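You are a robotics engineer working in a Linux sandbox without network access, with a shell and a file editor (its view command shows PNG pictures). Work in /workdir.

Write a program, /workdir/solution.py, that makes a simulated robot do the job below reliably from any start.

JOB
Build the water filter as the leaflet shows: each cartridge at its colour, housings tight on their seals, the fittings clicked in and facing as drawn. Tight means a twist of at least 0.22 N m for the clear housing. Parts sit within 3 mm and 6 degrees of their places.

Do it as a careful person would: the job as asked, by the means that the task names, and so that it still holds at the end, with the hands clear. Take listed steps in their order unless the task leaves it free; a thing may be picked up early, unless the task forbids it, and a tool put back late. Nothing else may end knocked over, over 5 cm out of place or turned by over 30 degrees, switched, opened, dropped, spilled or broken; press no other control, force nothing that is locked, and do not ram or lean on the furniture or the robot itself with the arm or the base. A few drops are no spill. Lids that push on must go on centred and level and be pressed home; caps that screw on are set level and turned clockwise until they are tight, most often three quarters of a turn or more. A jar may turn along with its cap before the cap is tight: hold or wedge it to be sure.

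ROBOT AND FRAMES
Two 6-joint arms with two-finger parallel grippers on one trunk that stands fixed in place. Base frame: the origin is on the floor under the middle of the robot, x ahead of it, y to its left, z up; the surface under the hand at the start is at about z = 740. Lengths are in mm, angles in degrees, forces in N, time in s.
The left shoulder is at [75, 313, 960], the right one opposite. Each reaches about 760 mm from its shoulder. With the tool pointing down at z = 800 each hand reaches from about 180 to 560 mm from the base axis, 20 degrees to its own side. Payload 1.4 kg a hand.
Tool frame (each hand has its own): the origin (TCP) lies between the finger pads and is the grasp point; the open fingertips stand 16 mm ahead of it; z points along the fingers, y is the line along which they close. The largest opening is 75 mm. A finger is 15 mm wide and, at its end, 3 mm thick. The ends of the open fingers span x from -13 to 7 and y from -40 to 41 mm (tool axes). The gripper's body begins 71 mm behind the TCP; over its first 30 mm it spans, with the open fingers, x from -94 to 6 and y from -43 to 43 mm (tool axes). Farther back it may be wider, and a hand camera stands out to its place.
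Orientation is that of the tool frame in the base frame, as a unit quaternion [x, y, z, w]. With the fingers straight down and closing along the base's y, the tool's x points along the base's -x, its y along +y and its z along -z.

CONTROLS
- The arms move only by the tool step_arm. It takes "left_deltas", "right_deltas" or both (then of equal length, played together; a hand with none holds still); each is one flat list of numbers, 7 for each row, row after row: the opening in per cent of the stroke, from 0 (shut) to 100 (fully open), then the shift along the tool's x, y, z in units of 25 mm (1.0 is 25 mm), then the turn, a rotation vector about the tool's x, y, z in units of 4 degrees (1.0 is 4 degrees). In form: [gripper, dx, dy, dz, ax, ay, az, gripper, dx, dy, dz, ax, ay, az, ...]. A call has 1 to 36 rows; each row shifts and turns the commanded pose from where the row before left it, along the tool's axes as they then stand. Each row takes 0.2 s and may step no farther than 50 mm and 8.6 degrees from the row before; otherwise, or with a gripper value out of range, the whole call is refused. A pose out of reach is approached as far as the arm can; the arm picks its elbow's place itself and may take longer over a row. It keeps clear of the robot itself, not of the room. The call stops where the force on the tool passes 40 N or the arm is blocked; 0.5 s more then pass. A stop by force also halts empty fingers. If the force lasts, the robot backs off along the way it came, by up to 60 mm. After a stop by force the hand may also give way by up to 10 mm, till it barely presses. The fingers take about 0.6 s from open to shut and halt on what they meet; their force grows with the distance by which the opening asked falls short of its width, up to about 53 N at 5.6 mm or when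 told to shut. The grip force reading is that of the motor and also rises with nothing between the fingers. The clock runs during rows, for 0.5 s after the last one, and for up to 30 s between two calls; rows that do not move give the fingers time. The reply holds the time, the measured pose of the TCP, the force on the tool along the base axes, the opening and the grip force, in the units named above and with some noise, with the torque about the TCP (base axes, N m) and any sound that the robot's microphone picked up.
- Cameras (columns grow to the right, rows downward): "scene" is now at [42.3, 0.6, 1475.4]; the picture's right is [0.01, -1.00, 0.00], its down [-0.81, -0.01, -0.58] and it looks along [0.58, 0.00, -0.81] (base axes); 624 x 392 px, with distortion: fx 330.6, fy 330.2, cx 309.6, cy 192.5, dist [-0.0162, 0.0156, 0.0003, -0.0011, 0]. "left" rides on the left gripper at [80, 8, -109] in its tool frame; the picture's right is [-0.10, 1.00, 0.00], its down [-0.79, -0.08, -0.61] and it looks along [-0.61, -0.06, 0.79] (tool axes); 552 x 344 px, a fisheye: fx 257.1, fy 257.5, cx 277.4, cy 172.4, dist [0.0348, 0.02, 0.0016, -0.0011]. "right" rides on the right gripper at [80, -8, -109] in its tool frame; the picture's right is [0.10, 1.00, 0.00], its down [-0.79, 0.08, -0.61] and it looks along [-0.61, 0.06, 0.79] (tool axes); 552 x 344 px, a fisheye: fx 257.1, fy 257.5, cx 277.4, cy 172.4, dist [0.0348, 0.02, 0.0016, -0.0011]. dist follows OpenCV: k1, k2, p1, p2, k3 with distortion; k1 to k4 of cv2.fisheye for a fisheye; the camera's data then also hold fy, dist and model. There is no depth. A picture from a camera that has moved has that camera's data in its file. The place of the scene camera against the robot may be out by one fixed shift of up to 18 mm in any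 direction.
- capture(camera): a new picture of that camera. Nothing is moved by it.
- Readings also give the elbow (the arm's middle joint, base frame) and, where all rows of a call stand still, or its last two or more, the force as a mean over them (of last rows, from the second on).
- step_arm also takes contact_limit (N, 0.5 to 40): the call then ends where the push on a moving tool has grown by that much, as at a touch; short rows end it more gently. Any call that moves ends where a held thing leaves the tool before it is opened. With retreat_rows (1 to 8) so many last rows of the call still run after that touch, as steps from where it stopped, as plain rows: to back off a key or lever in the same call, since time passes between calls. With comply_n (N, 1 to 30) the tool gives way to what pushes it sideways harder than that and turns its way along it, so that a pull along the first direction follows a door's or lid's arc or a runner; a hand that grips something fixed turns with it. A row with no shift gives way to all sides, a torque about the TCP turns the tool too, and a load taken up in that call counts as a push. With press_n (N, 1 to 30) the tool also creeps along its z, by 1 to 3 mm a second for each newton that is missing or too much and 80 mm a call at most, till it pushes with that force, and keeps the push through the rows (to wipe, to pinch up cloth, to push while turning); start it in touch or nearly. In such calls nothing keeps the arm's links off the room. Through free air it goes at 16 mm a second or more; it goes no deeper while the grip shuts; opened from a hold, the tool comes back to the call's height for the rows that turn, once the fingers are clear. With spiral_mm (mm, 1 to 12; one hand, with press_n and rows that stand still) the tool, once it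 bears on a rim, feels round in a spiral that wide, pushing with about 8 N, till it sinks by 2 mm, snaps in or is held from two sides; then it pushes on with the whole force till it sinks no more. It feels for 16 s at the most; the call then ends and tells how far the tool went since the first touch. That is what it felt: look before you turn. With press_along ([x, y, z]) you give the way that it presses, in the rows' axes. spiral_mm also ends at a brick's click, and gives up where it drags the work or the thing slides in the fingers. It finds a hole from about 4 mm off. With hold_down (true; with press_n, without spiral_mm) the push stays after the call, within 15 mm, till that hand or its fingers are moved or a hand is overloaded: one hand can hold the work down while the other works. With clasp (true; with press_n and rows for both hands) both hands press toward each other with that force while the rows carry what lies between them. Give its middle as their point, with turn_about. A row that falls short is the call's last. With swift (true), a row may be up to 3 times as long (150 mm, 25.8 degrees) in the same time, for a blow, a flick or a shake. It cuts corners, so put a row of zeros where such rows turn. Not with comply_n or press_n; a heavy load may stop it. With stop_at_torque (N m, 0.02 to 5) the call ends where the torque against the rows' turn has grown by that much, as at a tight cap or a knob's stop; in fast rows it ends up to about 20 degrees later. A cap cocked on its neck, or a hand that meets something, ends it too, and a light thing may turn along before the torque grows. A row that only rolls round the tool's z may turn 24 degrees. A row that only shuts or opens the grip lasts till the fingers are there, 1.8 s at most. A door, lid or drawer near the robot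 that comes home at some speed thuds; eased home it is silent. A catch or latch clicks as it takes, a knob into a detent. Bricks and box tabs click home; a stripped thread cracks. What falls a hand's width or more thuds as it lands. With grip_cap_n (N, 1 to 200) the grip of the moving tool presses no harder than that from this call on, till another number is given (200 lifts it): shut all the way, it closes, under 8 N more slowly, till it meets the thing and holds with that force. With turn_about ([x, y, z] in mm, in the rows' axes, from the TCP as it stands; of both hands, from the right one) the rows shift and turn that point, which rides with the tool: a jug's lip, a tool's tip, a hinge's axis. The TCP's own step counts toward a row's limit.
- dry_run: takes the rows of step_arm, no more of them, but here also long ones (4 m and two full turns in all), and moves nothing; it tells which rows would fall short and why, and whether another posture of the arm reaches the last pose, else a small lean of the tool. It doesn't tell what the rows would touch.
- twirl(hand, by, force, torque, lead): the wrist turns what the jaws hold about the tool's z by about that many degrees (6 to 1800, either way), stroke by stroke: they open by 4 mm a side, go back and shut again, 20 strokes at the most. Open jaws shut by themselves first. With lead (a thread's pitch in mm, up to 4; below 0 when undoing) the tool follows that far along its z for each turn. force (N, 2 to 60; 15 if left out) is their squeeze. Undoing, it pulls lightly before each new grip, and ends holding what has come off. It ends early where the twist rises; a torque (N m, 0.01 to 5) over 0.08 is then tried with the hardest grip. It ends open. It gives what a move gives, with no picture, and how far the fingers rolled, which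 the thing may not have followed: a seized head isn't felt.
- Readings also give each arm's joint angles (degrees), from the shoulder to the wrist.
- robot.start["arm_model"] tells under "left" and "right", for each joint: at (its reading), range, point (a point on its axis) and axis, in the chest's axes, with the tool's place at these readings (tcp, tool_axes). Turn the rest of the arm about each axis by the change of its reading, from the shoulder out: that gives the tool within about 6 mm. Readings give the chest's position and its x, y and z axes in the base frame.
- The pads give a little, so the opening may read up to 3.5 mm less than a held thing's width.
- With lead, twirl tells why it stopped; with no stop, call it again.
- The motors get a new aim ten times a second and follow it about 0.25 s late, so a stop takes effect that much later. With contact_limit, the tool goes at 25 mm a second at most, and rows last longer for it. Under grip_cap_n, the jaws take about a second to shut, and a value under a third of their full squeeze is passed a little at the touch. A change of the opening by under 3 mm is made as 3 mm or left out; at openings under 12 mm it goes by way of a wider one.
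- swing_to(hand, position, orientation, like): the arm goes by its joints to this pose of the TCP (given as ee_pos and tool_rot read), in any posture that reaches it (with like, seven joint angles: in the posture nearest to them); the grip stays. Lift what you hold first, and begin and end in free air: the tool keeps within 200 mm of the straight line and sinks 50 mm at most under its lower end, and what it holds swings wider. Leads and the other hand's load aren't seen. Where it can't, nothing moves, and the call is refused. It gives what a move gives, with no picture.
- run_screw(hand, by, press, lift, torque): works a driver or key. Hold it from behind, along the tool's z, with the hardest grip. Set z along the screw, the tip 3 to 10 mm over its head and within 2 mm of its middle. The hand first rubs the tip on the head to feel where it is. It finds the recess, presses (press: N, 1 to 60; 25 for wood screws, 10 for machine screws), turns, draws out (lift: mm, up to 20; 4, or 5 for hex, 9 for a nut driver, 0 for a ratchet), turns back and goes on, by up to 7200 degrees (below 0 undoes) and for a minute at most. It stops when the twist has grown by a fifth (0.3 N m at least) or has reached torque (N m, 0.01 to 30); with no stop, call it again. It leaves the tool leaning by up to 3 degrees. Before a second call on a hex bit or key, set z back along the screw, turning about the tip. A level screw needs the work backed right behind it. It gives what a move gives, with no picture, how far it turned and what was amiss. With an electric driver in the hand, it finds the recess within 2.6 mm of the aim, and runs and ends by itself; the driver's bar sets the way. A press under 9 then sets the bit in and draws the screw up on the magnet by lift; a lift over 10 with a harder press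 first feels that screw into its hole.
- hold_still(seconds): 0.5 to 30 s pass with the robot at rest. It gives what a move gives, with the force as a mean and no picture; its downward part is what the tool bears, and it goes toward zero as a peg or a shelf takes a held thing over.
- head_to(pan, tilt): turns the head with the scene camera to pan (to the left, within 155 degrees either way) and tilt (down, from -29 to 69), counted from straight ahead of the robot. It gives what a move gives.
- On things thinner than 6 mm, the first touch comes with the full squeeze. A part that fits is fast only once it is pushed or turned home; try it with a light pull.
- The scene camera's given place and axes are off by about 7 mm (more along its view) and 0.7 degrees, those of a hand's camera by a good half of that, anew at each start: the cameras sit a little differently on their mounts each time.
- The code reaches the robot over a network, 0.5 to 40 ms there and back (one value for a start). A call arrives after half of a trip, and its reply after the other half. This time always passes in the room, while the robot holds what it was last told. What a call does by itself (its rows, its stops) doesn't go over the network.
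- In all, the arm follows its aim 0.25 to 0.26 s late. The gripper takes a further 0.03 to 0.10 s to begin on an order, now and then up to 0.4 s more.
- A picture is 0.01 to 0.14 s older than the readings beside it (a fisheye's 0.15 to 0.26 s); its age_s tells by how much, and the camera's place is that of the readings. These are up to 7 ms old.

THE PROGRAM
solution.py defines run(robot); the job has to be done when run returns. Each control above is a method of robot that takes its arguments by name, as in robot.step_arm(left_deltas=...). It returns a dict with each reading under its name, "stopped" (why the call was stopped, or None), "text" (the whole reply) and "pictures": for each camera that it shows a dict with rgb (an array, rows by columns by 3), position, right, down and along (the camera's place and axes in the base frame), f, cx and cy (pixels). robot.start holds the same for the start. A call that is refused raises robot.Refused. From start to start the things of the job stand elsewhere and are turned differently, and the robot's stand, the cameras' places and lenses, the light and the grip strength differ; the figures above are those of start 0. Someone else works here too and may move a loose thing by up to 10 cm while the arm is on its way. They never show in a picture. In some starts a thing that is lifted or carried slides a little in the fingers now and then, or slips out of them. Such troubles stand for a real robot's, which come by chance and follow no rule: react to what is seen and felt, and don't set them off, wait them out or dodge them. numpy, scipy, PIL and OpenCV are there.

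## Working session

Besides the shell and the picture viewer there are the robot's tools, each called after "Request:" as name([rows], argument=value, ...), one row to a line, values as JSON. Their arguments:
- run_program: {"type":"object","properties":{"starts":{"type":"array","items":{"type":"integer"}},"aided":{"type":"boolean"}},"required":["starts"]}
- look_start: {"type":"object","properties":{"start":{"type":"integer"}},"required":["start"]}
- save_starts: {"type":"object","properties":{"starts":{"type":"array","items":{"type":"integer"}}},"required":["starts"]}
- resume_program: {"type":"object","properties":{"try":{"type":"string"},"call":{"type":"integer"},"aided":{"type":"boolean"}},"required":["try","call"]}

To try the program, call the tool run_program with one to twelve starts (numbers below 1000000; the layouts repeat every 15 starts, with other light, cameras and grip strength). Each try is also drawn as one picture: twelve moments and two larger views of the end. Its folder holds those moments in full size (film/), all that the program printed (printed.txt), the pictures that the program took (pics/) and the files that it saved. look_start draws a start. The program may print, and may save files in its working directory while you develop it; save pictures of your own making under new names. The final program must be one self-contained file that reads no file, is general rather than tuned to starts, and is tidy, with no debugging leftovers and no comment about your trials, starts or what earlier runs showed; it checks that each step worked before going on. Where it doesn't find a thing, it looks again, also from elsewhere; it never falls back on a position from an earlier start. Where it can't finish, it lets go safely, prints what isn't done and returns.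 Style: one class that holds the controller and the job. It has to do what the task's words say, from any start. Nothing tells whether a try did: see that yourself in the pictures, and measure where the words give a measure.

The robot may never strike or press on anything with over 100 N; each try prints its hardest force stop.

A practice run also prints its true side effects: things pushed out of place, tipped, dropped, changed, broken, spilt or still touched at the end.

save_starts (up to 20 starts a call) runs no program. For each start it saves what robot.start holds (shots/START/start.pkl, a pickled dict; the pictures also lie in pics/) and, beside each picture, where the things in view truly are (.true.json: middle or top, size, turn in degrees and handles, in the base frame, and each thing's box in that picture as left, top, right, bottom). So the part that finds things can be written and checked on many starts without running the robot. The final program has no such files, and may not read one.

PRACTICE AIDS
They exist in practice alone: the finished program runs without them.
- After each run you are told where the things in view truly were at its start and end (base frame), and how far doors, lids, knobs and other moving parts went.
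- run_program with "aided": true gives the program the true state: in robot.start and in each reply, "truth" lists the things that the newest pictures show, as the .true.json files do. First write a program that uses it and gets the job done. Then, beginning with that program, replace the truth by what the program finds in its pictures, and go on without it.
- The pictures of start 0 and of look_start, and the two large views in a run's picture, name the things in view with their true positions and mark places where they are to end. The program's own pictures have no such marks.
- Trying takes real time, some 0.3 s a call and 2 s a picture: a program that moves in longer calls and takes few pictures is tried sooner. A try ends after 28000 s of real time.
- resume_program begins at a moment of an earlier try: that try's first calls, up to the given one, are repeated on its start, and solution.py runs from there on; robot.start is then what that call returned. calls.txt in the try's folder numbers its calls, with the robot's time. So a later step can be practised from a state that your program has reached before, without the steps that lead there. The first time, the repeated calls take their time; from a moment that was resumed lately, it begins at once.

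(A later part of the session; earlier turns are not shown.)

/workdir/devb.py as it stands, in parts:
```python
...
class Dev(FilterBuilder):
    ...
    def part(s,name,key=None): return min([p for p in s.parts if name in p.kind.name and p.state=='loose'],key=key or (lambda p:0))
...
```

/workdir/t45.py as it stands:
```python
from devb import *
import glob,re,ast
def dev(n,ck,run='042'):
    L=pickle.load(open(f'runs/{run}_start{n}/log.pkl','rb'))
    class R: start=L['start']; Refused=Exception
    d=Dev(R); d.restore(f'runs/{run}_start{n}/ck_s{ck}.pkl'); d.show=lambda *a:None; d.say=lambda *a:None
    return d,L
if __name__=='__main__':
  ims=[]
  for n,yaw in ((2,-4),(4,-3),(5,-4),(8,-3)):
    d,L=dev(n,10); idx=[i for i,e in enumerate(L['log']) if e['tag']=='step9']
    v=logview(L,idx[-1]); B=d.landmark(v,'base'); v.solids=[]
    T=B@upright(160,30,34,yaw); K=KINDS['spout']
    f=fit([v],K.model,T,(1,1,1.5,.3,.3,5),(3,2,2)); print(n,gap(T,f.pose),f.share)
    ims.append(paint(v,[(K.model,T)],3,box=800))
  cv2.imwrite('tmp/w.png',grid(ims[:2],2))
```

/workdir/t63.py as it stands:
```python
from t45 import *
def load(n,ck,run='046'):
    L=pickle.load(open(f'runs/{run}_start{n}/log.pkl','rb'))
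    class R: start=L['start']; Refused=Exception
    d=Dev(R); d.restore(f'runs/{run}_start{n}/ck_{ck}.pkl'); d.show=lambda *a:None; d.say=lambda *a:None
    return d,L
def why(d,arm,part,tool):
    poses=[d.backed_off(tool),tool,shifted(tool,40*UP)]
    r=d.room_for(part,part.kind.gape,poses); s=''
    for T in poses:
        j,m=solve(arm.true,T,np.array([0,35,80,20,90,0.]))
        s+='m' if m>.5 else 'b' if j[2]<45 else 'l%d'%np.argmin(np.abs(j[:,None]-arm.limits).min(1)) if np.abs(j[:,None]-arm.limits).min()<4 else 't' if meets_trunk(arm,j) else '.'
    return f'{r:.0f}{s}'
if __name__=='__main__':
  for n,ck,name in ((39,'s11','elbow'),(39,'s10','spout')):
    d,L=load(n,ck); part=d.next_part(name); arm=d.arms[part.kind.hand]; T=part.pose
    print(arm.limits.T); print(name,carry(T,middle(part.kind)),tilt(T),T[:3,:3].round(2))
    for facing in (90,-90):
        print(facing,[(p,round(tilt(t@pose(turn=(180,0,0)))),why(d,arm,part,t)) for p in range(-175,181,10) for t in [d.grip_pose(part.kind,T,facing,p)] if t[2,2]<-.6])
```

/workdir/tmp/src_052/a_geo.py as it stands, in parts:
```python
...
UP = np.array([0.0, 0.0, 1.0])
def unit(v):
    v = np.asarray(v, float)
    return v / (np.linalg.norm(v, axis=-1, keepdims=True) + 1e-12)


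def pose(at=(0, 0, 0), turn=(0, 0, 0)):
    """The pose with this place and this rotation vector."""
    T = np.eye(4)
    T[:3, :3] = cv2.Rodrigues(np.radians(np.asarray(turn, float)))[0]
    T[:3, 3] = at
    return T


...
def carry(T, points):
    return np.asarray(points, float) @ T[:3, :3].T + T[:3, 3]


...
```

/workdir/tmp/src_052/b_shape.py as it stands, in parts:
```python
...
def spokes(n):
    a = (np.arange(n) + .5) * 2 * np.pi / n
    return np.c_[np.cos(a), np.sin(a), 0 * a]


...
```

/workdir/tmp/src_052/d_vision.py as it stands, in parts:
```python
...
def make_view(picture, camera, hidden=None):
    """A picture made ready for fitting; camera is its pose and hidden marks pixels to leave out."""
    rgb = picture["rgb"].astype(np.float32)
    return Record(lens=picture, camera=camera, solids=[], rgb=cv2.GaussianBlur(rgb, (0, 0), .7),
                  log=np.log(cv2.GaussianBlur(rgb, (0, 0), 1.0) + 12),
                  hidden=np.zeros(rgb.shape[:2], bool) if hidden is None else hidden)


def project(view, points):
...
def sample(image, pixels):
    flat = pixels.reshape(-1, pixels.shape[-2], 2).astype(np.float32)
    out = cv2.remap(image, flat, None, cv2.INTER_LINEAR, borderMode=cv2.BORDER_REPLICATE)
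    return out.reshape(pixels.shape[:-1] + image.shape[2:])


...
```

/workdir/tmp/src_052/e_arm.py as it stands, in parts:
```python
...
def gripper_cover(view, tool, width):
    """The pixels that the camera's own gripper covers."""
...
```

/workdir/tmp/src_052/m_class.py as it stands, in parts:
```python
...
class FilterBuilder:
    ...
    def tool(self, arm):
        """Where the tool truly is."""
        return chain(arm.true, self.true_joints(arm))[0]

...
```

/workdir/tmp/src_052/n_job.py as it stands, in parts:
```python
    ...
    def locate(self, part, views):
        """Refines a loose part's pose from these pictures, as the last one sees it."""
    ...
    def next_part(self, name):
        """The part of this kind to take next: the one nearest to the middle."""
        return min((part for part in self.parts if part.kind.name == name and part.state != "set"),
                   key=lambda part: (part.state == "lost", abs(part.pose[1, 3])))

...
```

Request:
run_program(starts=[112,113,114,115,116,117,118,119,120,121,122,123])

```text
start 112: the program ran to its end; ended at 1236 s after 898 calls; force stops 0; side effects: none; picture: runs/052_start112/film.png
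truly, at the start (base frame, mm): filter base middle [513.0, 5.0, 770.0], turned -84.0 degrees; red seal middle [355.0, 423.0, 762.0], turned -87.0 degrees; sediment cartridge middle [543.0, 349.0, 802.0], turned -87.0 degrees; red seal middle [360.0, 339.0, 762.0], turned -87.0 degrees; carbon cartridge middle [548.0, 265.0, 802.0], turned -87.0 degrees; red seal middle [364.0, 256.0, 762.0], turned -87.0 degrees; mineral cartridge middle [539.0, 433.0, 802.0], turned -87.0 degrees; clear housing middle [535.0, -257.0, 819.0], turned -92.0 degrees; clear housing middle [532.0, -341.0, 819.0], turned -92.0 degrees; clear housing middle [529.0, -425.0, 819.0], turned -92.0 degrees; inlet elbow middle [448.0, 403.0, 776.0], turned -87.0 degrees; pressure gauge middle [454.0, 294.0, 787.0], turned -87.0 degrees; swan-neck spout middle [413.0, -306.0, 827.0], turned -92.0 degrees; tap wheel middle [409.0, -407.0, 764.0], turned -92.0 degrees; cartridge board middle [451.0, 344.0, 754.0], turned -87.0 degrees; housing board middle [472.0, -339.0, 754.0], turned -92.0 degrees
truly, at the end (base frame, mm): filter base middle [513.0, 5.0, 770.0], turned -85.0 degrees; red seal middle [505.0, 89.0, 774.0], turned -134.0 degrees; sediment cartridge middle [505.0, 89.0, 836.0], turned -118.0 degrees; red seal middle [513.0, 4.0, 774.0], turned -129.0 degrees; carbon cartridge middle [513.0, 4.0, 836.0], turned -116.0 degrees; red seal middle [521.0, -80.0, 774.0], turned -110.0 degrees; mineral cartridge middle [521.0, -80.0, 836.0], turned -143.0 degrees; clear housing middle [505.0, 89.0, 843.0], turned -71.0 degrees; clear housing middle [513.0, 5.0, 843.0], turned -37.0 degrees; clear housing middle [521.0, -80.0, 843.0], turned -59.0 degrees; inlet elbow middle [527.0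, 175.0, 796.0], turned -86.0 degrees; pressure gauge middle [470.0, 161.0, 807.0], turned -85.0 degrees; swan-neck spout middle [561.0, -178.0, 848.0], turned -84.0 degrees; tap wheel middle [500.0, -157.0, 799.0], turned -85.0 degrees; cartridge board middle [452.0, 344.0, 754.0], turned -87.0 degrees; housing board middle [472.0, -339.0, 754.0], turned -92.0 degrees

start 113: the program ran to its end; ended at 1283 s after 931 calls; force stops 0; side effects: none; picture: runs/052_start113/film.png
truly, at the start (base frame, mm): filter base middle [477.0, 24.0, 770.0], turned -94.0 degrees; red seal middle [373.0, 439.0, 762.0], turned -90.0 degrees; sediment cartridge middle [557.0, 355.0, 802.0], turned -90.0 degrees; red seal middle [373.0, 355.0, 762.0], turned -90.0 degrees; carbon cartridge middle [557.0, 271.0, 802.0], turned -90.0 degrees; red seal middle [373.0, 271.0, 762.0], turned -90.0 degrees; mineral cartridge middle [557.0, 439.0, 802.0], turned -90.0 degrees; clear housing middle [507.0, -241.0, 819.0], turned -94.0 degrees; clear housing middle [502.0, -325.0, 819.0], turned -94.0 degrees; clear housing middle [496.0, -409.0, 819.0], turned -94.0 degrees; inlet elbow middle [465.0, 413.0, 776.0], turned -90.0 degrees; pressure gauge middle [465.0, 305.0, 787.0], turned -90.0 degrees; swan-neck spout middle [384.0, -286.0, 827.0], turned -94.0 degrees; tap wheel middle [377.0, -387.0, 764.0], turned -94.0 degrees; housing board middle [442.0, -321.0, 754.0], turned -94.0 degrees; cartridge board middle [465.0, 355.0, 754.0], turned -90.0 degrees
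truly, at the end (base frame, mm): filter base middle [477.0, 24.0, 770.0], turned -94.0 degrees; red seal middle [483.0, 108.0, 774.0], turned -138.0 degrees; sediment cartridge middle [483.0, 108.0, 836.0], turned -122.0 degrees; red seal middle [477.0, 24.0, 774.0], turned -135.0 degrees; carbon cartridge middle [477.0, 24.0, 836.0], turned -119.0 degrees; red seal middle [472.0, -61.0, 774.0], turned -125.0 degrees; mineral cartridge middle [472.0, -61.0, 836.0], turned -148.0 degrees; clear housing middle [483.0, 109.0, 843.0], turned -24.0 degrees; clear housing middle [477.0, 24.0, 843.0], turned -4.0 degrees; clear housing middle [472.0, -61.0, 843.0], turned -59.0 degrees; inlet elbow middle [518.0, 190.0, 796.0], turned -94.0 degrees; pressure gauge middle [459.0, 185.0, 807.0], turned -93.0 degrees; swan-neck spout middle [495.0, -164.0, 848.0], turned -93.0 degrees; tap wheel middle [439.0, -134.0, 799.0], turned -73.0 degrees; housing board middle [442.0, -321.0, 754.0], turned -94.0 degrees; cartridge board middle [465.0, 355.0, 754.0], turned -90.0 degrees
Setback at 1106 s: the wheel is not where it was.

start 114: the program ran to its end; ended at 1228 s after 878 calls; force stops 0; side effects: none; picture: runs/052_start114/film.png
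truly, at the start (base frame, mm): filter base middle [491.0, 8.0, 770.0], turned -87.0 degrees; red seal middle [344.0, 433.0, 762.0], turned -90.0 degrees; sediment cartridge middle [527.0, 348.0, 802.0], turned -90.0 degrees; red seal middle [343.0, 349.0, 762.0], turned -90.0 degrees; carbon cartridge middle [527.0, 264.0, 802.0], turned -90.0 degrees; red seal middle [343.0, 265.0, 762.0], turned -90.0 degrees; mineral cartridge middle [528.0, 432.0, 802.0], turned -90.0 degrees; clear housing middle [521.0, -272.0, 819.0], turned -97.0 degrees; clear housing middle [512.0, -356.0, 819.0], turned -97.0 degrees; clear housing middle [502.0, -439.0, 819.0], turned -97.0 degrees; inlet elbow middle [436.0, 407.0, 776.0], turned -90.0 degrees; pressure gauge middle [435.0, 298.0, 787.0], turned -90.0 degrees; swan-neck spout middle [396.0, -311.0, 827.0], turned -97.0 degrees; tap wheel middle [385.0, -411.0, 764.0], turned -97.0 degrees; cartridge board middle [435.0, 348.0, 754.0], turned -90.0 degrees; housing board middle [452.0, -349.0, 754.0], turned -97.0 degrees
truly, at the end (base frame, mm): filter base middle [490.0, 8.0, 770.0], turned -87.0 degrees; red seal middle [484.0, 93.0, 774.0], turned -143.0 degrees; sediment cartridge middle [484.0, 92.0, 836.0], turned -122.0 degrees; red seal middle [490.0, 8.0, 774.0], turned -136.0 degrees; carbon cartridge middle [489.0, 8.0, 836.0], turned -120.0 degrees; red seal middle [495.0, -77.0, 774.0], turned -99.0 degrees; mineral cartridge middle [495.0, -77.0, 836.0], turned -147.0 degrees; clear housing middle [485.0, 93.0, 843.0], turned -16.0 degrees; clear housing middle [490.0, 8.0, 843.0], turned 2.0 degrees; clear housing middle [495.0, -77.0, 843.0], turned -59.0 degrees; inlet elbow middle [509.0,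 178.0, 796.0], turned -86.0 degrees; pressure gauge middle [452.0, 166.0, 807.0], turned -87.0 degrees; swan-neck spout middle [531.0, -176.0, 848.0], turned -86.0 degrees; tap wheel middle [471.0, -153.0, 799.0], turned -87.0 degrees; cartridge board middle [435.0, 348.0, 754.0], turned -90.0 degrees; housing board middle [452.0, -349.0, 754.0], turned -97.0 degrees

start 115: the program ran to its end; ended at 1253 s after 906 calls; force stops 0; side effects: none; picture: runs/052_start115/film.png
truly, at the start (base frame, mm): filter base middle [486.0, 23.0, 770.0], turned -96.0 degrees; red seal middle [373.0, 439.0, 762.0], turned -90.0 degrees; sediment cartridge middle [557.0, 355.0, 802.0], turned -90.0 degrees; red seal middle [373.0, 355.0, 762.0], turned -90.0 degrees; carbon cartridge middle [557.0, 271.0, 802.0], turned -90.0 degrees; red seal middle [373.0, 271.0, 762.0], turned -90.0 degrees; mineral cartridge middle [557.0, 439.0, 802.0], turned -90.0 degrees; clear housing middle [517.0, -248.0, 819.0], turned -96.0 degrees; clear housing middle [509.0, -331.0, 819.0], turned -96.0 degrees; clear housing middle [500.0, -415.0, 819.0], turned -96.0 degrees; inlet elbow middle [465.0, 413.0, 776.0], turned -90.0 degrees; pressure gauge middle [465.0, 305.0, 787.0], turned -90.0 degrees; swan-neck spout middle [392.0, -289.0, 827.0], turned -96.0 degrees; tap wheel middle [382.0, -389.0, 764.0], turned -96.0 degrees; housing board middle [449.0, -325.0, 754.0], turned -96.0 degrees; cartridge board middle [465.0, 355.0, 754.0], turned -90.0 degrees
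truly, at the end (base frame, mm): filter base middle [486.0, 23.0, 770.0], turned -96.0 degrees; red seal middle [496.0, 107.0, 774.0], turned -138.0 degrees; sediment cartridge middle [495.0, 107.0, 836.0], turned -130.0 degrees; red seal middle [486.0, 22.0, 774.0], turned -134.0 degrees; carbon cartridge middle [486.0, 22.0, 836.0], turned -120.0 degrees; red seal middle [477.0, -62.0, 774.0], turned -125.0 degrees; mineral cartridge middle [476.0, -62.0, 836.0], turned -147.0 degrees; clear housing middle [495.0, 107.0, 843.0], turned -33.0 degrees; clear housing middle [486.0, 23.0, 843.0], turned -5.0 degrees; clear housing middle [477.0, -61.0, 843.0], turned -59.0 degrees; inlet elbow middle [535.0, 187.0, 796.0], turned -98.0 degrees; pressure gauge middle [476.0, 185.0, 807.0], turned -97.0 degrees; swan-neck spout middle [497.0, -165.0, 848.0], turned -92.0 degrees; tap wheel middle [441.0, -133.0, 799.0], turned -96.0 degrees; cartridge board middle [465.0, 355.0, 754.0], turned -90.0 degrees; housing board middle [449.0, -325.0, 754.0], turned -96.0 degrees

start 116: the program ran to its end; ended at 1302 s after 934 calls; force stops 0; side effects: none; picture: runs/052_start116/film.png
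truly, at the start (base frame, mm): filter base middle [506.0, -2.0, 770.0], turned -85.0 degrees; red seal middle [347.0, 444.0, 762.0], turned -95.0 degrees; sediment cartridge middle [523.0, 345.0, 802.0], turned -95.0 degrees; red seal middle [340.0, 360.0, 762.0], turned -95.0 degrees; carbon cartridge middle [516.0, 261.0, 802.0], turned -95.0 degrees; red seal middle [333.0, 277.0, 762.0], turned -95.0 degrees; mineral cartridge middle [530.0, 429.0, 802.0], turned -95.0 degrees; clear housing middle [506.0, -259.0, 819.0], turned -85.0 degrees; clear housing middle [513.0, -342.0, 819.0], turned -85.0 degrees; clear housing middle [520.0, -426.0, 819.0], turned -85.0 degrees; inlet elbow middle [436.0, 411.0, 776.0], turned -95.0 degrees; pressure gauge middle [427.0, 303.0, 787.0], turned -95.0 degrees; swan-neck spout middle [391.0, -321.0, 827.0], turned -85.0 degrees; tap wheel middle [399.0, -422.0, 764.0], turned -85.0 degrees; housing board middle [453.0, -347.0, 754.0], turned -85.0 degrees; cartridge board middle [431.0, 353.0, 754.0], turned -95.0 degrees
truly, at the end (base frame, mm): filter base middle [506.0, -3.0, 770.0], turned -85.0 degrees; red seal middle [500.0, 82.0, 774.0], turned -150.0 degrees; sediment cartridge middle [499.0, 82.0, 836.0], turned -134.0 degrees; red seal middle [506.0, -3.0, 774.0], turned -143.0 degrees; carbon cartridge middle [506.0, -3.0, 836.0], turned -126.0 degrees; red seal middle [513.0, -88.0, 774.0], turned -91.0 degrees; mineral cartridge middle [513.0, -87.0, 836.0], turned -145.0 degrees; clear housing middle [499.0, 82.0, 843.0], turned -24.0 degrees; clear housing middle [506.0, -3.0, 843.0], turned -38.0 degrees; clear housing middle [513.0, -87.0, 843.0], turned -61.0 degrees; inlet elbow middle [522.0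, 168.0, 796.0], turned -87.0 degrees; pressure gauge middle [465.0, 155.0, 807.0], turned -86.0 degrees; swan-neck spout middle [551.0, -185.0, 848.0], turned -84.0 degrees; tap wheel middle [491.0, -164.0, 799.0], turned -85.0 degrees; cartridge board middle [433.0, 352.0, 754.0], turned -95.0 degrees; housing board middle [453.0, -347.0, 754.0], turned -85.0 degrees
Setback at 136 s: stopped in row 8 (left hand): the held thing left the tool; the commanded pose is now the measured one.

start 117: the program ran to its end; ended at 1997 s after 1499 calls; force stops 0; side effects: none; picture: runs/052_start117/film.png
truly, at the start (base frame, mm): filter base middle [502.0, 4.0, 770.0], turned -87.0 degrees; red seal middle [368.0, 432.0, 762.0], turned -89.0 degrees; sediment cartridge middle [554.0, 351.0, 802.0], turned -89.0 degrees; red seal middle [370.0, 348.0, 762.0], turned -89.0 degrees; carbon cartridge middle [555.0, 267.0, 802.0], turned -89.0 degrees; red seal middle [371.0, 264.0, 762.0], turned -89.0 degrees; mineral cartridge middle [552.0, 435.0, 802.0], turned -89.0 degrees; clear housing middle [515.0, -263.0, 819.0], turned -91.0 degrees; clear housing middle [514.0, -347.0, 819.0], turned -91.0 degrees; clear housing middle [513.0, -431.0, 819.0], turned -91.0 degrees; inlet elbow middle [461.0, 408.0, 776.0], turned -89.0 degrees; pressure gauge middle [462.0, 300.0, 787.0], turned -89.0 degrees; swan-neck spout middle [394.0, -314.0, 827.0], turned -91.0 degrees; tap wheel middle [393.0, -415.0, 764.0], turned -91.0 degrees; housing board middle [454.0, -346.0, 754.0], turned -91.0 degrees; cartridge board middle [462.0, 350.0, 754.0], turned -89.0 degrees
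truly, at the end (base frame, mm): filter base middle [501.0, 4.0, 770.0], turned -87.0 degrees; red seal middle [496.0, 90.0, 774.0], turned -150.0 degrees; sediment cartridge middle [496.0, 89.0, 836.0], turned -129.0 degrees; red seal middle [501.0, 4.0, 774.0], turned -133.0 degrees; carbon cartridge middle [502.0, 4.0, 836.0], turned -119.0 degrees; red seal middle [506.0, -80.0, 774.0], turned -116.0 degrees; mineral cartridge middle [506.0, -80.0, 836.0], turned -148.0 degrees; clear housing middle [496.0, 89.0, 843.0], turned -29.0 degrees; clear housing middle [501.0, 4.0, 843.0], turned -36.0 degrees; clear housing middle [506.0, -80.0, 843.0], turned -57.0 degrees; inlet elbow middle [520.0, 174.0, 796.0], turned -86.0 degrees; pressure gauge middle [463.0, 162.0, 807.0], turned -87.0 degrees; swan-neck spout middle [542.0, -179.0, 848.0], turned -86.0 degrees; tap wheel middle [483.0, -157.0, 799.0], turned -6.0 degrees; cartridge board middle [461.0, 349.0, 754.0], turned -89.0 degrees; housing board middle [454.0, -346.0, 754.0], turned -91.0 degrees
Setback at 225 s: stopped in row 4 (left hand): the held thing left the tool; the commanded pose is now the measured one.
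Setback at 1362 s: the elbow does not go on.
Setback at 1554 s: the elbow does not go on.
Setback at 1629 s: stopped in row 7 (right hand): the held thing left the tool; the commanded pose is now the measured one.
Setback at 1736 s: the wheel is not where it was.

start 118: the program ran to its end; ended at 1202 s after 876 calls; force stops 0; side effects: none; picture: runs/052_start118/film.png
truly, at the start (base frame, mm): filter base middle [492.0, 52.0, 770.0], turned -86.0 degrees; red seal middle [345.0, 480.0, 762.0], turned -84.0 degrees; sediment cartridge middle [537.0, 414.0, 802.0], turned -84.0 degrees; red seal middle [354.0, 396.0, 762.0], turned -84.0 degrees; carbon cartridge middle [545.0, 331.0, 802.0], turned -84.0 degrees; red seal middle [362.0, 313.0, 762.0], turned -84.0 degrees; mineral cartridge middle [528.0, 498.0, 802.0], turned -84.0 degrees; clear housing middle [532.0, -215.0, 819.0], turned -89.0 degrees; clear housing middle [532.0, -299.0, 819.0], turned -89.0 degrees; clear housing middle [533.0, -383.0, 819.0], turned -89.0 degrees; inlet elbow middle [439.0, 464.0, 776.0], turned -84.0 degrees; pressure gauge middle [450.0, 356.0, 787.0], turned -84.0 degrees; swan-neck spout middle [412.0, -269.0, 827.0], turned -90.0 degrees; tap wheel middle [413.0, -370.0, 764.0], turned -89.0 degrees; cartridge board middle [445.0, 405.0, 754.0], turned -84.0 degrees; housing board middle [472.0, -299.0, 754.0], turned -89.0 degrees
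truly, at the end (base frame, mm): filter base middle [492.0, 51.0, 770.0], turned -85.0 degrees; red seal middle [485.0, 136.0, 774.0], turned -139.0 degrees; sediment cartridge middle [485.0, 136.0, 836.0], turned -120.0 degrees; red seal middle [492.0, 51.0, 774.0], turned -132.0 degrees; carbon cartridge middle [492.0, 52.0, 836.0], turned -118.0 degrees; red seal middle [498.0, -34.0, 774.0], turned -124.0 degrees; mineral cartridge middle [499.0, -34.0, 836.0], turned -145.0 degrees; clear housing middle [485.0, 136.0, 843.0], turned -5.0 degrees; clear housing middle [492.0, 51.0, 843.0], turned 7.0 degrees; clear housing middle [499.0, -34.0, 843.0], turned -55.0 degrees; inlet elbow middle [508.0, 221.0, 796.0], turned -86.0 degrees; pressure gauge middle [451.0, 208.0, 807.0], turned -85.0 degrees; swan-neck spout middle [537.0, -132.0, 848.0], turned -84.0 degrees; tap wheel middle [477.0, -111.0, 799.0], turned -86.0 degrees; cartridge board middle [445.0, 405.0, 754.0], turned -84.0 degrees; housing board middle [472.0, -299.0, 754.0], turned -89.0 degrees

start 119: the program ran to its end; ended at 1214 s after 874 calls; force stops 0; side effects: none; picture: runs/052_start119/film.png
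truly, at the start (base frame, mm): filter base middle [519.0, 27.0, 770.0], turned -91.0 degrees; red seal middle [373.0, 439.0, 762.0], turned -90.0 degrees; sediment cartridge middle [557.0, 355.0, 802.0], turned -90.0 degrees; red seal middle [373.0, 355.0, 762.0], turned -90.0 degrees; carbon cartridge middle [557.0, 271.0, 802.0], turned -90.0 degrees; red seal middle [373.0, 271.0, 762.0], turned -90.0 degrees; mineral cartridge middle [557.0, 439.0, 802.0], turned -90.0 degrees; clear housing middle [520.0, -266.0, 819.0], turned -91.0 degrees; clear housing middle [519.0, -350.0, 819.0], turned -91.0 degrees; clear housing middle [518.0, -434.0, 819.0], turned -91.0 degrees; inlet elbow middle [465.0, 413.0, 776.0], turned -90.0 degrees; pressure gauge middle [465.0, 305.0, 787.0], turned -90.0 degrees; swan-neck spout middle [399.0, -318.0, 827.0], turned -91.0 degrees; tap wheel middle [398.0, -419.0, 764.0], turned -91.0 degrees; cartridge board middle [465.0, 355.0, 754.0], turned -90.0 degrees; housing board middle [459.0, -349.0, 754.0], turned -91.0 degrees
truly, at the end (base frame, mm): filter base middle [519.0, 26.0, 770.0], turned -91.0 degrees; red seal middle [521.0, 110.0, 774.0], turned -135.0 degrees; sediment cartridge middle [521.0, 111.0, 836.0], turned -119.0 degrees; red seal middle [519.0, 26.0, 774.0], turned -131.0 degrees; carbon cartridge middle [519.0, 26.0, 836.0], turned -117.0 degrees; red seal middle [517.0, -59.0, 774.0], turned -122.0 degrees; mineral cartridge middle [517.0, -58.0, 836.0], turned -143.0 degrees; clear housing middle [521.0, 111.0, 843.0], turned -14.0 degrees; clear housing middle [519.0, 26.0, 843.0], turned -35.0 degrees; clear housing middle [517.0, -59.0, 843.0], turned -60.0 degrees; inlet elbow middle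 [553.0, 194.0, 796.0], turned -92.0 degrees; pressure gauge middle [494.0, 187.0, 807.0], turned -91.0 degrees; swan-neck spout middle [545.0, -161.0, 848.0], turned -91.0 degrees; tap wheel middle [487.0, -133.0, 799.0], turned -91.0 degrees; cartridge board middle [465.0, 355.0, 754.0], turned -90.0 degrees; housing board middle [459.0, -349.0, 754.0], turned -90.0 degrees

start 120: the program ran to its end; ended at 1247 s after 893 calls; force stops 0; side effects: none; picture: runs/052_start120/film.png
truly, at the start (base frame, mm): filter base middle [506.0, 53.0, 770.0], turned -78.0 degrees; red seal middle [373.0, 484.0, 762.0], turned -91.0 degrees; sediment cartridge middle [555.0, 396.0, 802.0], turned -91.0 degrees; red seal middle [371.0, 400.0, 762.0], turned -91.0 degrees; carbon cartridge middle [553.0, 312.0, 802.0], turned -91.0 degrees; red seal middle [369.0, 316.0, 762.0], turned -91.0 degrees; mineral cartridge middle [557.0, 480.0, 802.0], turned -91.0 degrees; clear housing middle [531.0, -213.0, 819.0], turned -94.0 degrees; clear housing middle [526.0, -296.0, 819.0], turned -94.0 degrees; clear housing middle [521.0, -380.0, 819.0], turned -94.0 degrees; inlet elbow middle [464.0, 457.0, 776.0], turned -91.0 degrees; pressure gauge middle [462.0, 348.0, 787.0], turned -91.0 degrees; swan-neck spout middle [408.0, -258.0, 827.0], turned -94.0 degrees; tap wheel middle [402.0, -359.0, 764.0], turned -94.0 degrees; cartridge board middle [463.0, 398.0, 754.0], turned -91.0 degrees; housing board middle [466.0, -293.0, 754.0], turned -94.0 degrees
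truly, at the end (base frame, mm): filter base middle [505.0, 53.0, 770.0], turned -77.0 degrees; red seal middle [487.0, 136.0, 774.0], turned -143.0 degrees; sediment cartridge middle [487.0, 136.0, 836.0], turned -127.0 degrees; red seal middle [506.0, 53.0, 774.0], turned -137.0 degrees; carbon cartridge middle [506.0, 53.0, 836.0], turned -121.0 degrees; red seal middle [524.0, -29.0, 774.0], turned -129.0 degrees; mineral cartridge middle [523.0, -30.0, 836.0], turned -142.0 degrees; clear housing middle [487.0, 136.0, 843.0], turned -40.0 degrees; clear housing middle [505.0, 53.0, 843.0], turned -23.0 degrees; clear housing middle [524.0, -30.0, 843.0], turned -62.0 degrees; inlet elbow middle [498.0, 224.0, 796.0], turned -79.0 degrees; pressure gauge middle [443.0, 203.0, 807.0], turned -78.0 degrees; swan-neck spout middle [575.0, -122.0, 848.0], turned -78.0 degrees; tap wheel middle [513.0, -109.0, 799.0], turned -77.0 degrees; cartridge board middle [463.0, 398.0, 754.0], turned -91.0 degrees; housing board middle [466.0, -293.0, 754.0], turned -94.0 degrees

start 121: the program ran to its end; ended at 1251 s after 915 calls; force stops 0; side effects: none; picture: runs/052_start121/film.png
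truly, at the start (base frame, mm): filter base middle [501.0, 21.0, 770.0], turned -88.0 degrees; red seal middle [378.0, 435.0, 762.0], turned -89.0 degrees; sediment cartridge middle [564.0, 355.0, 802.0], turned -89.0 degrees; red seal middle [380.0, 351.0, 762.0], turned -89.0 degrees; carbon cartridge middle [566.0, 271.0, 802.0], turned -89.0 degrees; red seal middle [382.0, 267.0, 762.0], turned -89.0 degrees; mineral cartridge middle [562.0, 439.0, 802.0], turned -89.0 degrees; clear housing middle [516.0, -258.0, 819.0], turned -83.0 degrees; clear housing middle [526.0, -341.0, 819.0], turned -83.0 degrees; clear housing middle [536.0, -425.0, 819.0], turned -83.0 degrees; inlet elbow middle [471.0, 411.0, 776.0], turned -89.0 degrees; pressure gauge middle [473.0, 303.0, 787.0], turned -89.0 degrees; swan-neck spout middle [403.0, -325.0, 827.0], turned -83.0 degrees; tap wheel middle [416.0, -426.0, 764.0], turned -83.0 degrees; housing board middle [466.0, -349.0, 754.0], turned -83.0 degrees; cartridge board middle [472.0, 353.0, 754.0], turned -89.0 degrees
truly, at the end (base frame, mm): filter base middle [501.0, 21.0, 770.0], turned -88.0 degrees; red seal middle [498.0, 105.0, 774.0], turned -137.0 degrees; sediment cartridge middle [498.0, 105.0, 836.0], turned -123.0 degrees; red seal middle [500.0, 21.0, 774.0], turned -133.0 degrees; carbon cartridge middle [501.0, 21.0, 836.0], turned -117.0 degrees; red seal middle [504.0, -65.0, 774.0], turned -122.0 degrees; mineral cartridge middle [503.0, -64.0, 836.0], turned -144.0 degrees; clear housing middle [498.0, 106.0, 843.0], turned -37.0 degrees; clear housing middle [501.0, 21.0, 843.0], turned -2.0 degrees; clear housing middle [504.0, -64.0, 843.0], turned -56.0 degrees; inlet elbow middle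 [525.0, 190.0, 796.0], turned -89.0 degrees; pressure gauge middle [467.0, 180.0, 807.0], turned -89.0 degrees; swan-neck spout middle [537.0, -164.0, 848.0], turned -88.0 degrees; tap wheel middle [478.0, -140.0, 799.0], turned -89.0 degrees; cartridge board middle [472.0, 353.0, 754.0], turned -89.0 degrees; housing board middle [466.0, -349.0, 754.0], turned -83.0 degrees

start 122: the program ran to its end; ended at 1283 s after 908 calls; force stops 0; side effects: none; picture: runs/052_start122/film.png
truly, at the start (base frame, mm): filter base middle [511.0, 18.0, 770.0], turned -106.0 degrees; red seal middle [373.0, 439.0, 762.0], turned -90.0 degrees; sediment cartridge middle [557.0, 355.0, 802.0], turned -90.0 degrees; red seal middle [373.0, 355.0, 762.0], turned -90.0 degrees; carbon cartridge middle [557.0, 271.0, 802.0], turned -90.0 degrees; red seal middle [373.0, 271.0, 762.0], turned -90.0 degrees; mineral cartridge middle [557.0, 439.0, 802.0], turned -90.0 degrees; clear housing middle [510.0, -244.0, 819.0], turned -90.0 degrees; clear housing middle [510.0, -328.0, 819.0], turned -90.0 degrees; clear housing middle [511.0, -412.0, 819.0], turned -90.0 degrees; inlet elbow middle [465.0, 413.0, 776.0], turned -90.0 degrees; pressure gauge middle [465.0, 305.0, 787.0], turned -90.0 degrees; swan-neck spout middle [390.0, -298.0, 827.0], turned -90.0 degrees; tap wheel middle [391.0, -399.0, 764.0], turned -90.0 degrees; cartridge board middle [465.0, 355.0, 754.0], turned -90.0 degrees; housing board middle [450.0, -329.0, 754.0], turned -90.0 degrees
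truly, at the end (base frame, mm): filter base middle [510.0, 18.0, 770.0], turned -105.0 degrees; red seal middle [533.0, 100.0, 774.0], turned -137.0 degrees; sediment cartridge middle [533.0, 99.0, 836.0], turned -120.0 degrees; red seal middle [511.0, 18.0, 774.0], turned -133.0 degrees; carbon cartridge middle [511.0, 18.0, 836.0], turned -119.0 degrees; red seal middle [488.0, -64.0, 774.0], turned -125.0 degrees; mineral cartridge middle [487.0, -64.0, 836.0], turned -147.0 degrees; clear housing middle [533.0, 100.0, 843.0], turned -23.0 degrees; clear housing middle [510.0, 18.0, 843.0], turned -20.0 degrees; clear housing middle [488.0, -64.0, 843.0], turned -55.0 degrees; inlet elbow middle [584.0, 172.0, 796.0], turned -106.0 degrees; pressure gauge middle [526.0, 180.0, 807.0], turned -106.0 degrees; swan-neck spout middle [490.0, -169.0, 848.0], turned -105.0 degrees; tap wheel middle [441.0, -129.0, 799.0], turned -106.0 degrees; cartridge board middle [465.0, 355.0, 754.0], turned -90.0 degrees; housing board middle [450.0, -329.0, 754.0], turned -90.0 degrees

start 123: the program ran to its end; ended at 1201 s after 871 calls; force stops 0; side effects: none; picture: runs/052_start123/film.png
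truly, at the start (base frame, mm): filter base middle [476.0, 0.0, 770.0], turned -95.0 degrees; red seal middle [352.0, 439.0, 762.0], turned -93.0 degrees; sediment cartridge middle [532.0, 346.0, 802.0], turned -93.0 degrees; red seal middle [348.0, 355.0, 762.0], turned -93.0 degrees; carbon cartridge middle [528.0, 262.0, 802.0], turned -93.0 degrees; red seal middle [344.0, 271.0, 762.0], turned -93.0 degrees; mineral cartridge middle [536.0, 430.0, 802.0], turned -93.0 degrees; clear housing middle [514.0, -261.0, 819.0], turned -94.0 degrees; clear housing middle [509.0, -344.0, 819.0], turned -94.0 degrees; clear housing middle [504.0, -428.0, 819.0], turned -94.0 degrees; inlet elbow middle [443.0, 409.0, 776.0], turned -93.0 degrees; pressure gauge middle [438.0, 300.0, 787.0], turned -93.0 degrees; swan-neck spout middle [391.0, -306.0, 827.0], turned -94.0 degrees; tap wheel middle [385.0, -407.0, 764.0], turned -94.0 degrees; cartridge board middle [440.0, 350.0, 754.0], turned -93.0 degrees; housing board middle [449.0, -341.0, 754.0], turned -94.0 degrees
truly, at the end (base frame, mm): filter base middle [475.0, 0.0, 770.0], turned -95.0 degrees; red seal middle [483.0, 85.0, 774.0], turned -145.0 degrees; sediment cartridge middle [483.0, 85.0, 836.0], turned -128.0 degrees; red seal middle [475.0, 0.0, 774.0], turned -147.0 degrees; carbon cartridge middle [475.0, -1.0, 836.0], turned -121.0 degrees; red seal middle [468.0, -85.0, 774.0], turned -114.0 degrees; mineral cartridge middle [468.0, -85.0, 836.0], turned -151.0 degrees; clear housing middle [482.0, 85.0, 843.0], turned -32.0 degrees; clear housing middle [475.0, 0.0, 843.0], turned -14.0 degrees; clear housing middle [468.0, -85.0, 843.0], turned -58.0 degrees; inlet elbow middle [519.0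, 165.0, 796.0], turned -95.0 degrees; pressure gauge middle [461.0, 162.0, 807.0], turned -95.0 degrees; swan-neck spout middle [490.0, -188.0, 848.0], turned -94.0 degrees; tap wheel middle [434.0, -157.0, 799.0], turned -96.0 degrees; cartridge board middle [440.0, 350.0, 754.0], turned -93.0 degrees; housing board middle [449.0, -341.0, 754.0], turned -94.0 degrees
```

```bash
cd /workdir; cp solution.py tmp/safe052.py; awk '$2>1170 && $2<1640 && $4=="capture"{printf "%s:%s ",$1,$2}' runs/052_start117/calls.txt; echo; ls runs/052_start117/pics | grep png | tail -75 | tr '\n' ' '; cat tmp/batch2.py; cat mont.py
```

```text
810:1173.3 815:1178.4 822:1185.9 828:1192.7 831:1194.8 850:1214.5 865:1230.1 879:1244.7 893:1259.2 909:1274.6 924:1289.9 939:1305.4 950:1317.5 962:1329.9 973:1343.2 992:1362.2 1005:1378.2 1010:1387.5 1013:1389.6 1023:1400.9 1035:1413.9 1048:1427.4 1064:1443.9 1075:1455.9 1092:1473.2 1104:1486.2 1121:1503.8 1140:1523.0 1154:1537.2 1171:1554.4 1183:1569.5 1188:1578.1 1191:1580.3 1206:1598.3 1214:1608.5 1219:1615.3 1227:1624.1 
184_left.png 194_left.png 212_scene.png 217_left.png 222_left.png 227_left.png 233_left.png 238_left.png 247_left.png 252_left.png 266_left.png 271_left.png 284_left.png 292_left.png 303_left.png 309_left.png 314_left.png 321_left.png 328_left.png 331_left.png 352_left.png 357_left.png 362_left.png 372_left.png 377_left.png 380_left.png 393_left.png 398_left.png 403_left.png 411_left.png 417_left.png 420_left.png 435_left.png 444_right.png 449_right.png 457_right.png 463_right.png 466_right.png 481_right.png 490_left.png 560_left.png 569_right.png 574_right.png 581_right.png 586_right.png 589_right.png 607_right.png 612_right.png 684_right.png 689_right.png 694_right.png 703_right.png 708_right.png 711_right.png 732_right.png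 737_right.png 809_right.png 813_right.png 818_right.png 825_right.png 830_right.png 833_right.png 858_right.png 866_left.png 871_left.png 878_left.png 884_left.png 887_left.png 906_left.png 922_left.png 936_left.png 950_left.png 966_left.png 982_left.png 997_left.png import sys; sys.path.insert(0,'/workdir')
from devb import *
def run(robot):
    d=Dev(robot); guard(d,d.build)
import sys,cv2,numpy as np
# mont.py out cols scale flip files...
out,cols,sc,flip=sys.argv[1],int(sys.argv[2]),float(sys.argv[3]),int(sys.argv[4])
ims=[]
for f in sys.argv[5:]:
    im=cv2.imread(f)
    if flip: im=im[::-1,::-1]
    im=cv2.resize(im,None,fx=sc,fy=sc,interpolation=cv2.INTER_CUBIC if sc>1 else cv2.INTER_AREA).copy()
    cv2.putText(im,f.split('/')[-1][:-4],(4,14),0,0.45,(0,255,255),1)
    ims.append(im)
h=max(i.shape[0] for i in ims);w=max(i.shape[1] for i in ims)
rows=(len(ims)+cols-1)//cols
W=np.zeros((h*rows,w*cols,3),np.uint8)
for k,im in enumerate(ims): W[k//cols*h:k//cols*h+im.shape[0],k%cols*w:k%cols*w+im.shape[1]]=im
cv2.imwrite(out,W)
```

```bash
cd /workdir && python - <<'E'
import cv2,numpy as np
ims=[]
for k in (871,878,884,887,906,922,950,966,997):
    im=cv2.imread(f'runs/052_start117/pics/{k}_left.png')[::-1,::-1][110:290,170:390]
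    im=cv2.resize(np.clip(im*1.3,0,255).astype(np.uint8),None,fx=2,fy=2,interpolation=cv2.INTER_CUBIC); cv2.putText(im,str(k),(4,14),0,.5,(0,255,255),1); ims.append(im)
cv2.imwrite('tmp/a.png',np.vstack([np.hstack(ims[i:i+3]) for i in (0,3,6)]))
E
```

```text
(no output)
```

View /workdir/tmp/a.png

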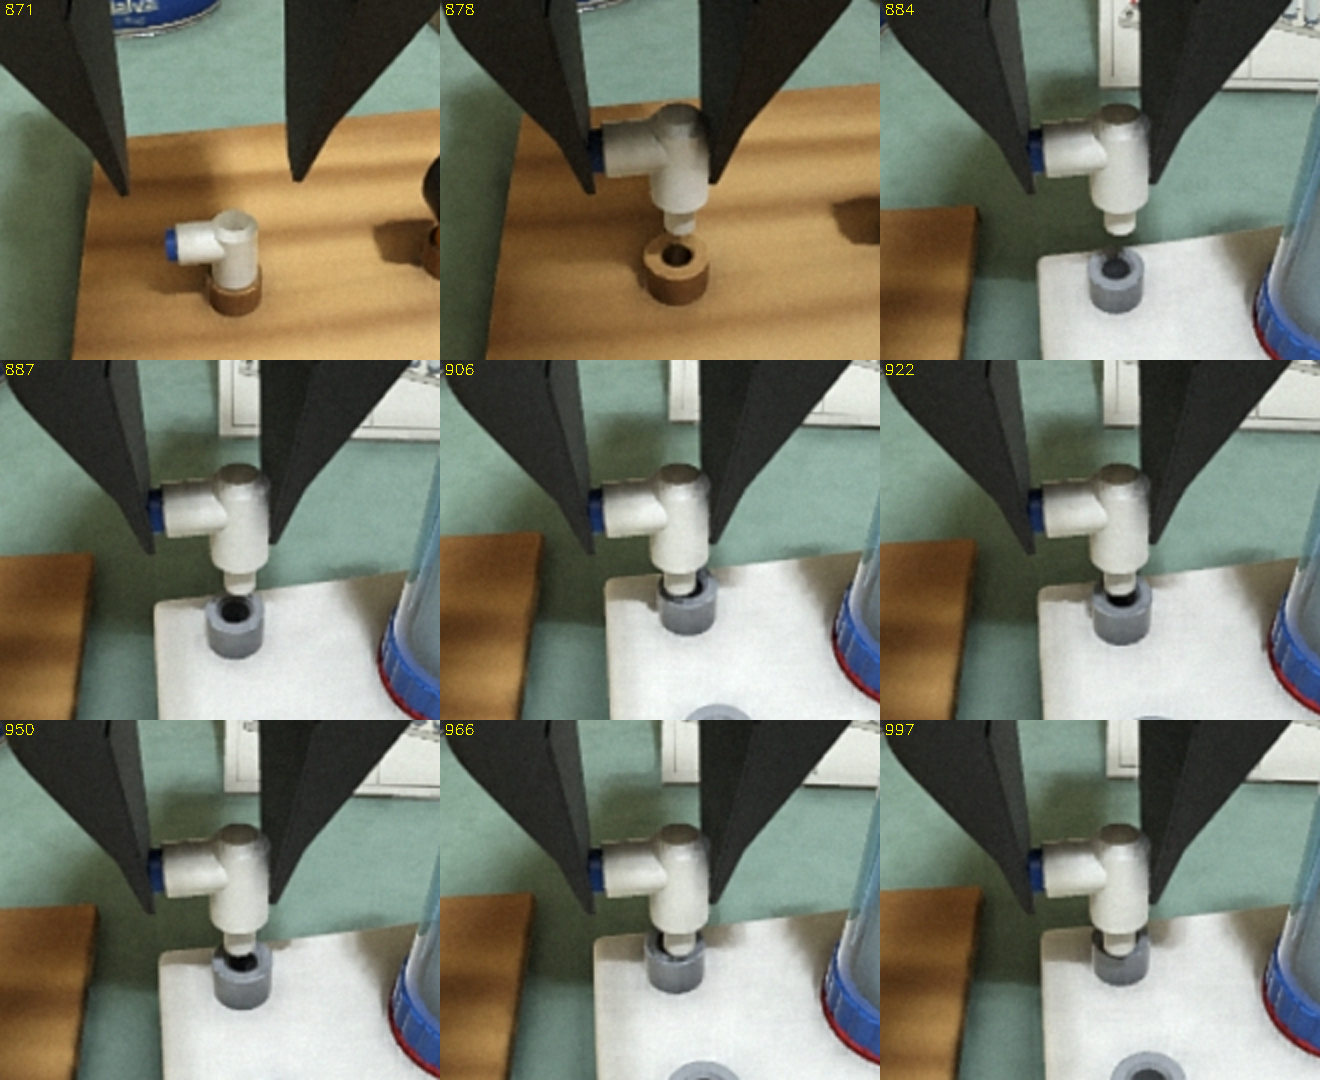

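```bash
cd /workdir && cat > t72.py <<'E'
from t63 import *
import os
def prof(view,T,z=25):
    d=spokes(120); s=np.arange(11,21,.25)
    pts=carry(T,(d[:,None]*s[:,None]+z*UP).reshape(-1,3)).reshape(120,len(s),3)
    im=sample(view.rgb,project(view,pts)); b=im[...,2]/(im.sum(-1)+10)
    lo,hi=b[:,-4:].mean(),b[:,:6].mean(); return 11+.25*np.clip((b-lo)/(hi-lo),0,1).sum(1),im
out=[]
for n in range(51,63):
    if not os.path.exists(f'runs/048_start{n}/ck_s11.pkl'): continue
    d,L=load(n,'s11','048'); arm=d.arms['right']; part=d.next_part('wheel')
    l=[l for l in L['log'] if l['tag']=='step11'][0]; a=l['arms']['right']
    arm.joints,arm.way,arm.width=a['joints'],a['way'],a['width']; tool=d.tool(arm)
    view=make_view(l['pic'],tool@arm.seat); view.hidden=gripper_cover(view,tool,arm.width)
    try: d.locate(part,[view])
    except Trouble: print(n,'moved'); continue
    r,im=prof(view,part.pose); ang=(np.arange(120)+.5)*3
    c=[np.mean(r*np.exp(-1j*k*np.radians(ang)))*2 for k in range(6,14)]
    print(n,np.abs(c).round(2),'phase',round(-np.degrees(np.angle(c[4]))/10,1),round(r.mean(),1),'view',round(np.degrees(np.arccos(unit(view.camera[:3,3]-part.pose[:3,3])[2]))))
    out.append(im.transpose(1,0,2))
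cv2.imwrite('tmp/a.png',cv2.resize(np.vstack(out)[...,::-1],None,fx=6,fy=2))
E
python t72.py
```

```text
51 [0.04 0.26 0.43 0.13 0.09 0.07 0.04 0.01] phase -4.5 16.7 view 17
52 [0.02 0.26 0.44 0.13 0.09 0.07 0.04 0.02] phase -2.5 16.7 view 19
53 [0.04 0.23 0.51 0.13 0.11 0.08 0.04 0.  ] phase -1.9 16.7 view 19
54 [0.03 0.23 0.48 0.11 0.07 0.07 0.05 0.01] phase -1.7 16.7 view 18
55 [0.04 0.27 0.46 0.15 0.1  0.05 0.01 0.02] phase -2.7 16.7 view 18
56 [0.05 0.24 0.44 0.1  0.06 0.07 0.03 0.01] phase -5.7 16.6 view 19
57 [0.02 0.23 0.48 0.09 0.1  0.05 0.03 0.03] phase -2.8 16.7 view 18
59 [0.04 0.27 0.43 0.11 0.08 0.07 0.03 0.01] phase -1.8 16.6 view 19
60 [0.01 0.22 0.44 0.1  0.05 0.05 0.04 0.01] phase 0.7 16.8 view 19
61 [0.02 0.23 0.48 0.09 0.11 0.06 0.04 0.01] phase -3.4 16.7 view 19
62 [0.01 0.23 0.51 0.1  0.1  0.06 0.03 0.01] phase -2.2 16.6 view 18[ WARN:0@2.871] global loadsave.cpp:1063 imwrite_ Unsupported depth image for selected encoder is fallbacked to CV_8U.
```

```bash
cd /workdir && sed -i 's/np.angle(c\[4\]))\/10/np.angle(c[2]))\/8/' t72.py && python t72.py 2>/dev/null | cut -c1-3,45-
```

```text
51  phase 20.2 16.7 view 17
52  phase 22.2 16.7 view 19
53  phase 22.3 16.7 view 19
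54  phase -22.4 16.7 view 18
55  phase -22.2 16.7 view 18
56  phase -22.1 16.6 view 19
57  phase -22.4 16.7 view 18
59  phase 22.4 16.6 view 19
60  phase 22.2 16.8 view 19
61  phase 22.3 16.7 view 19
62  phase 22.1 16.6 view 18
```

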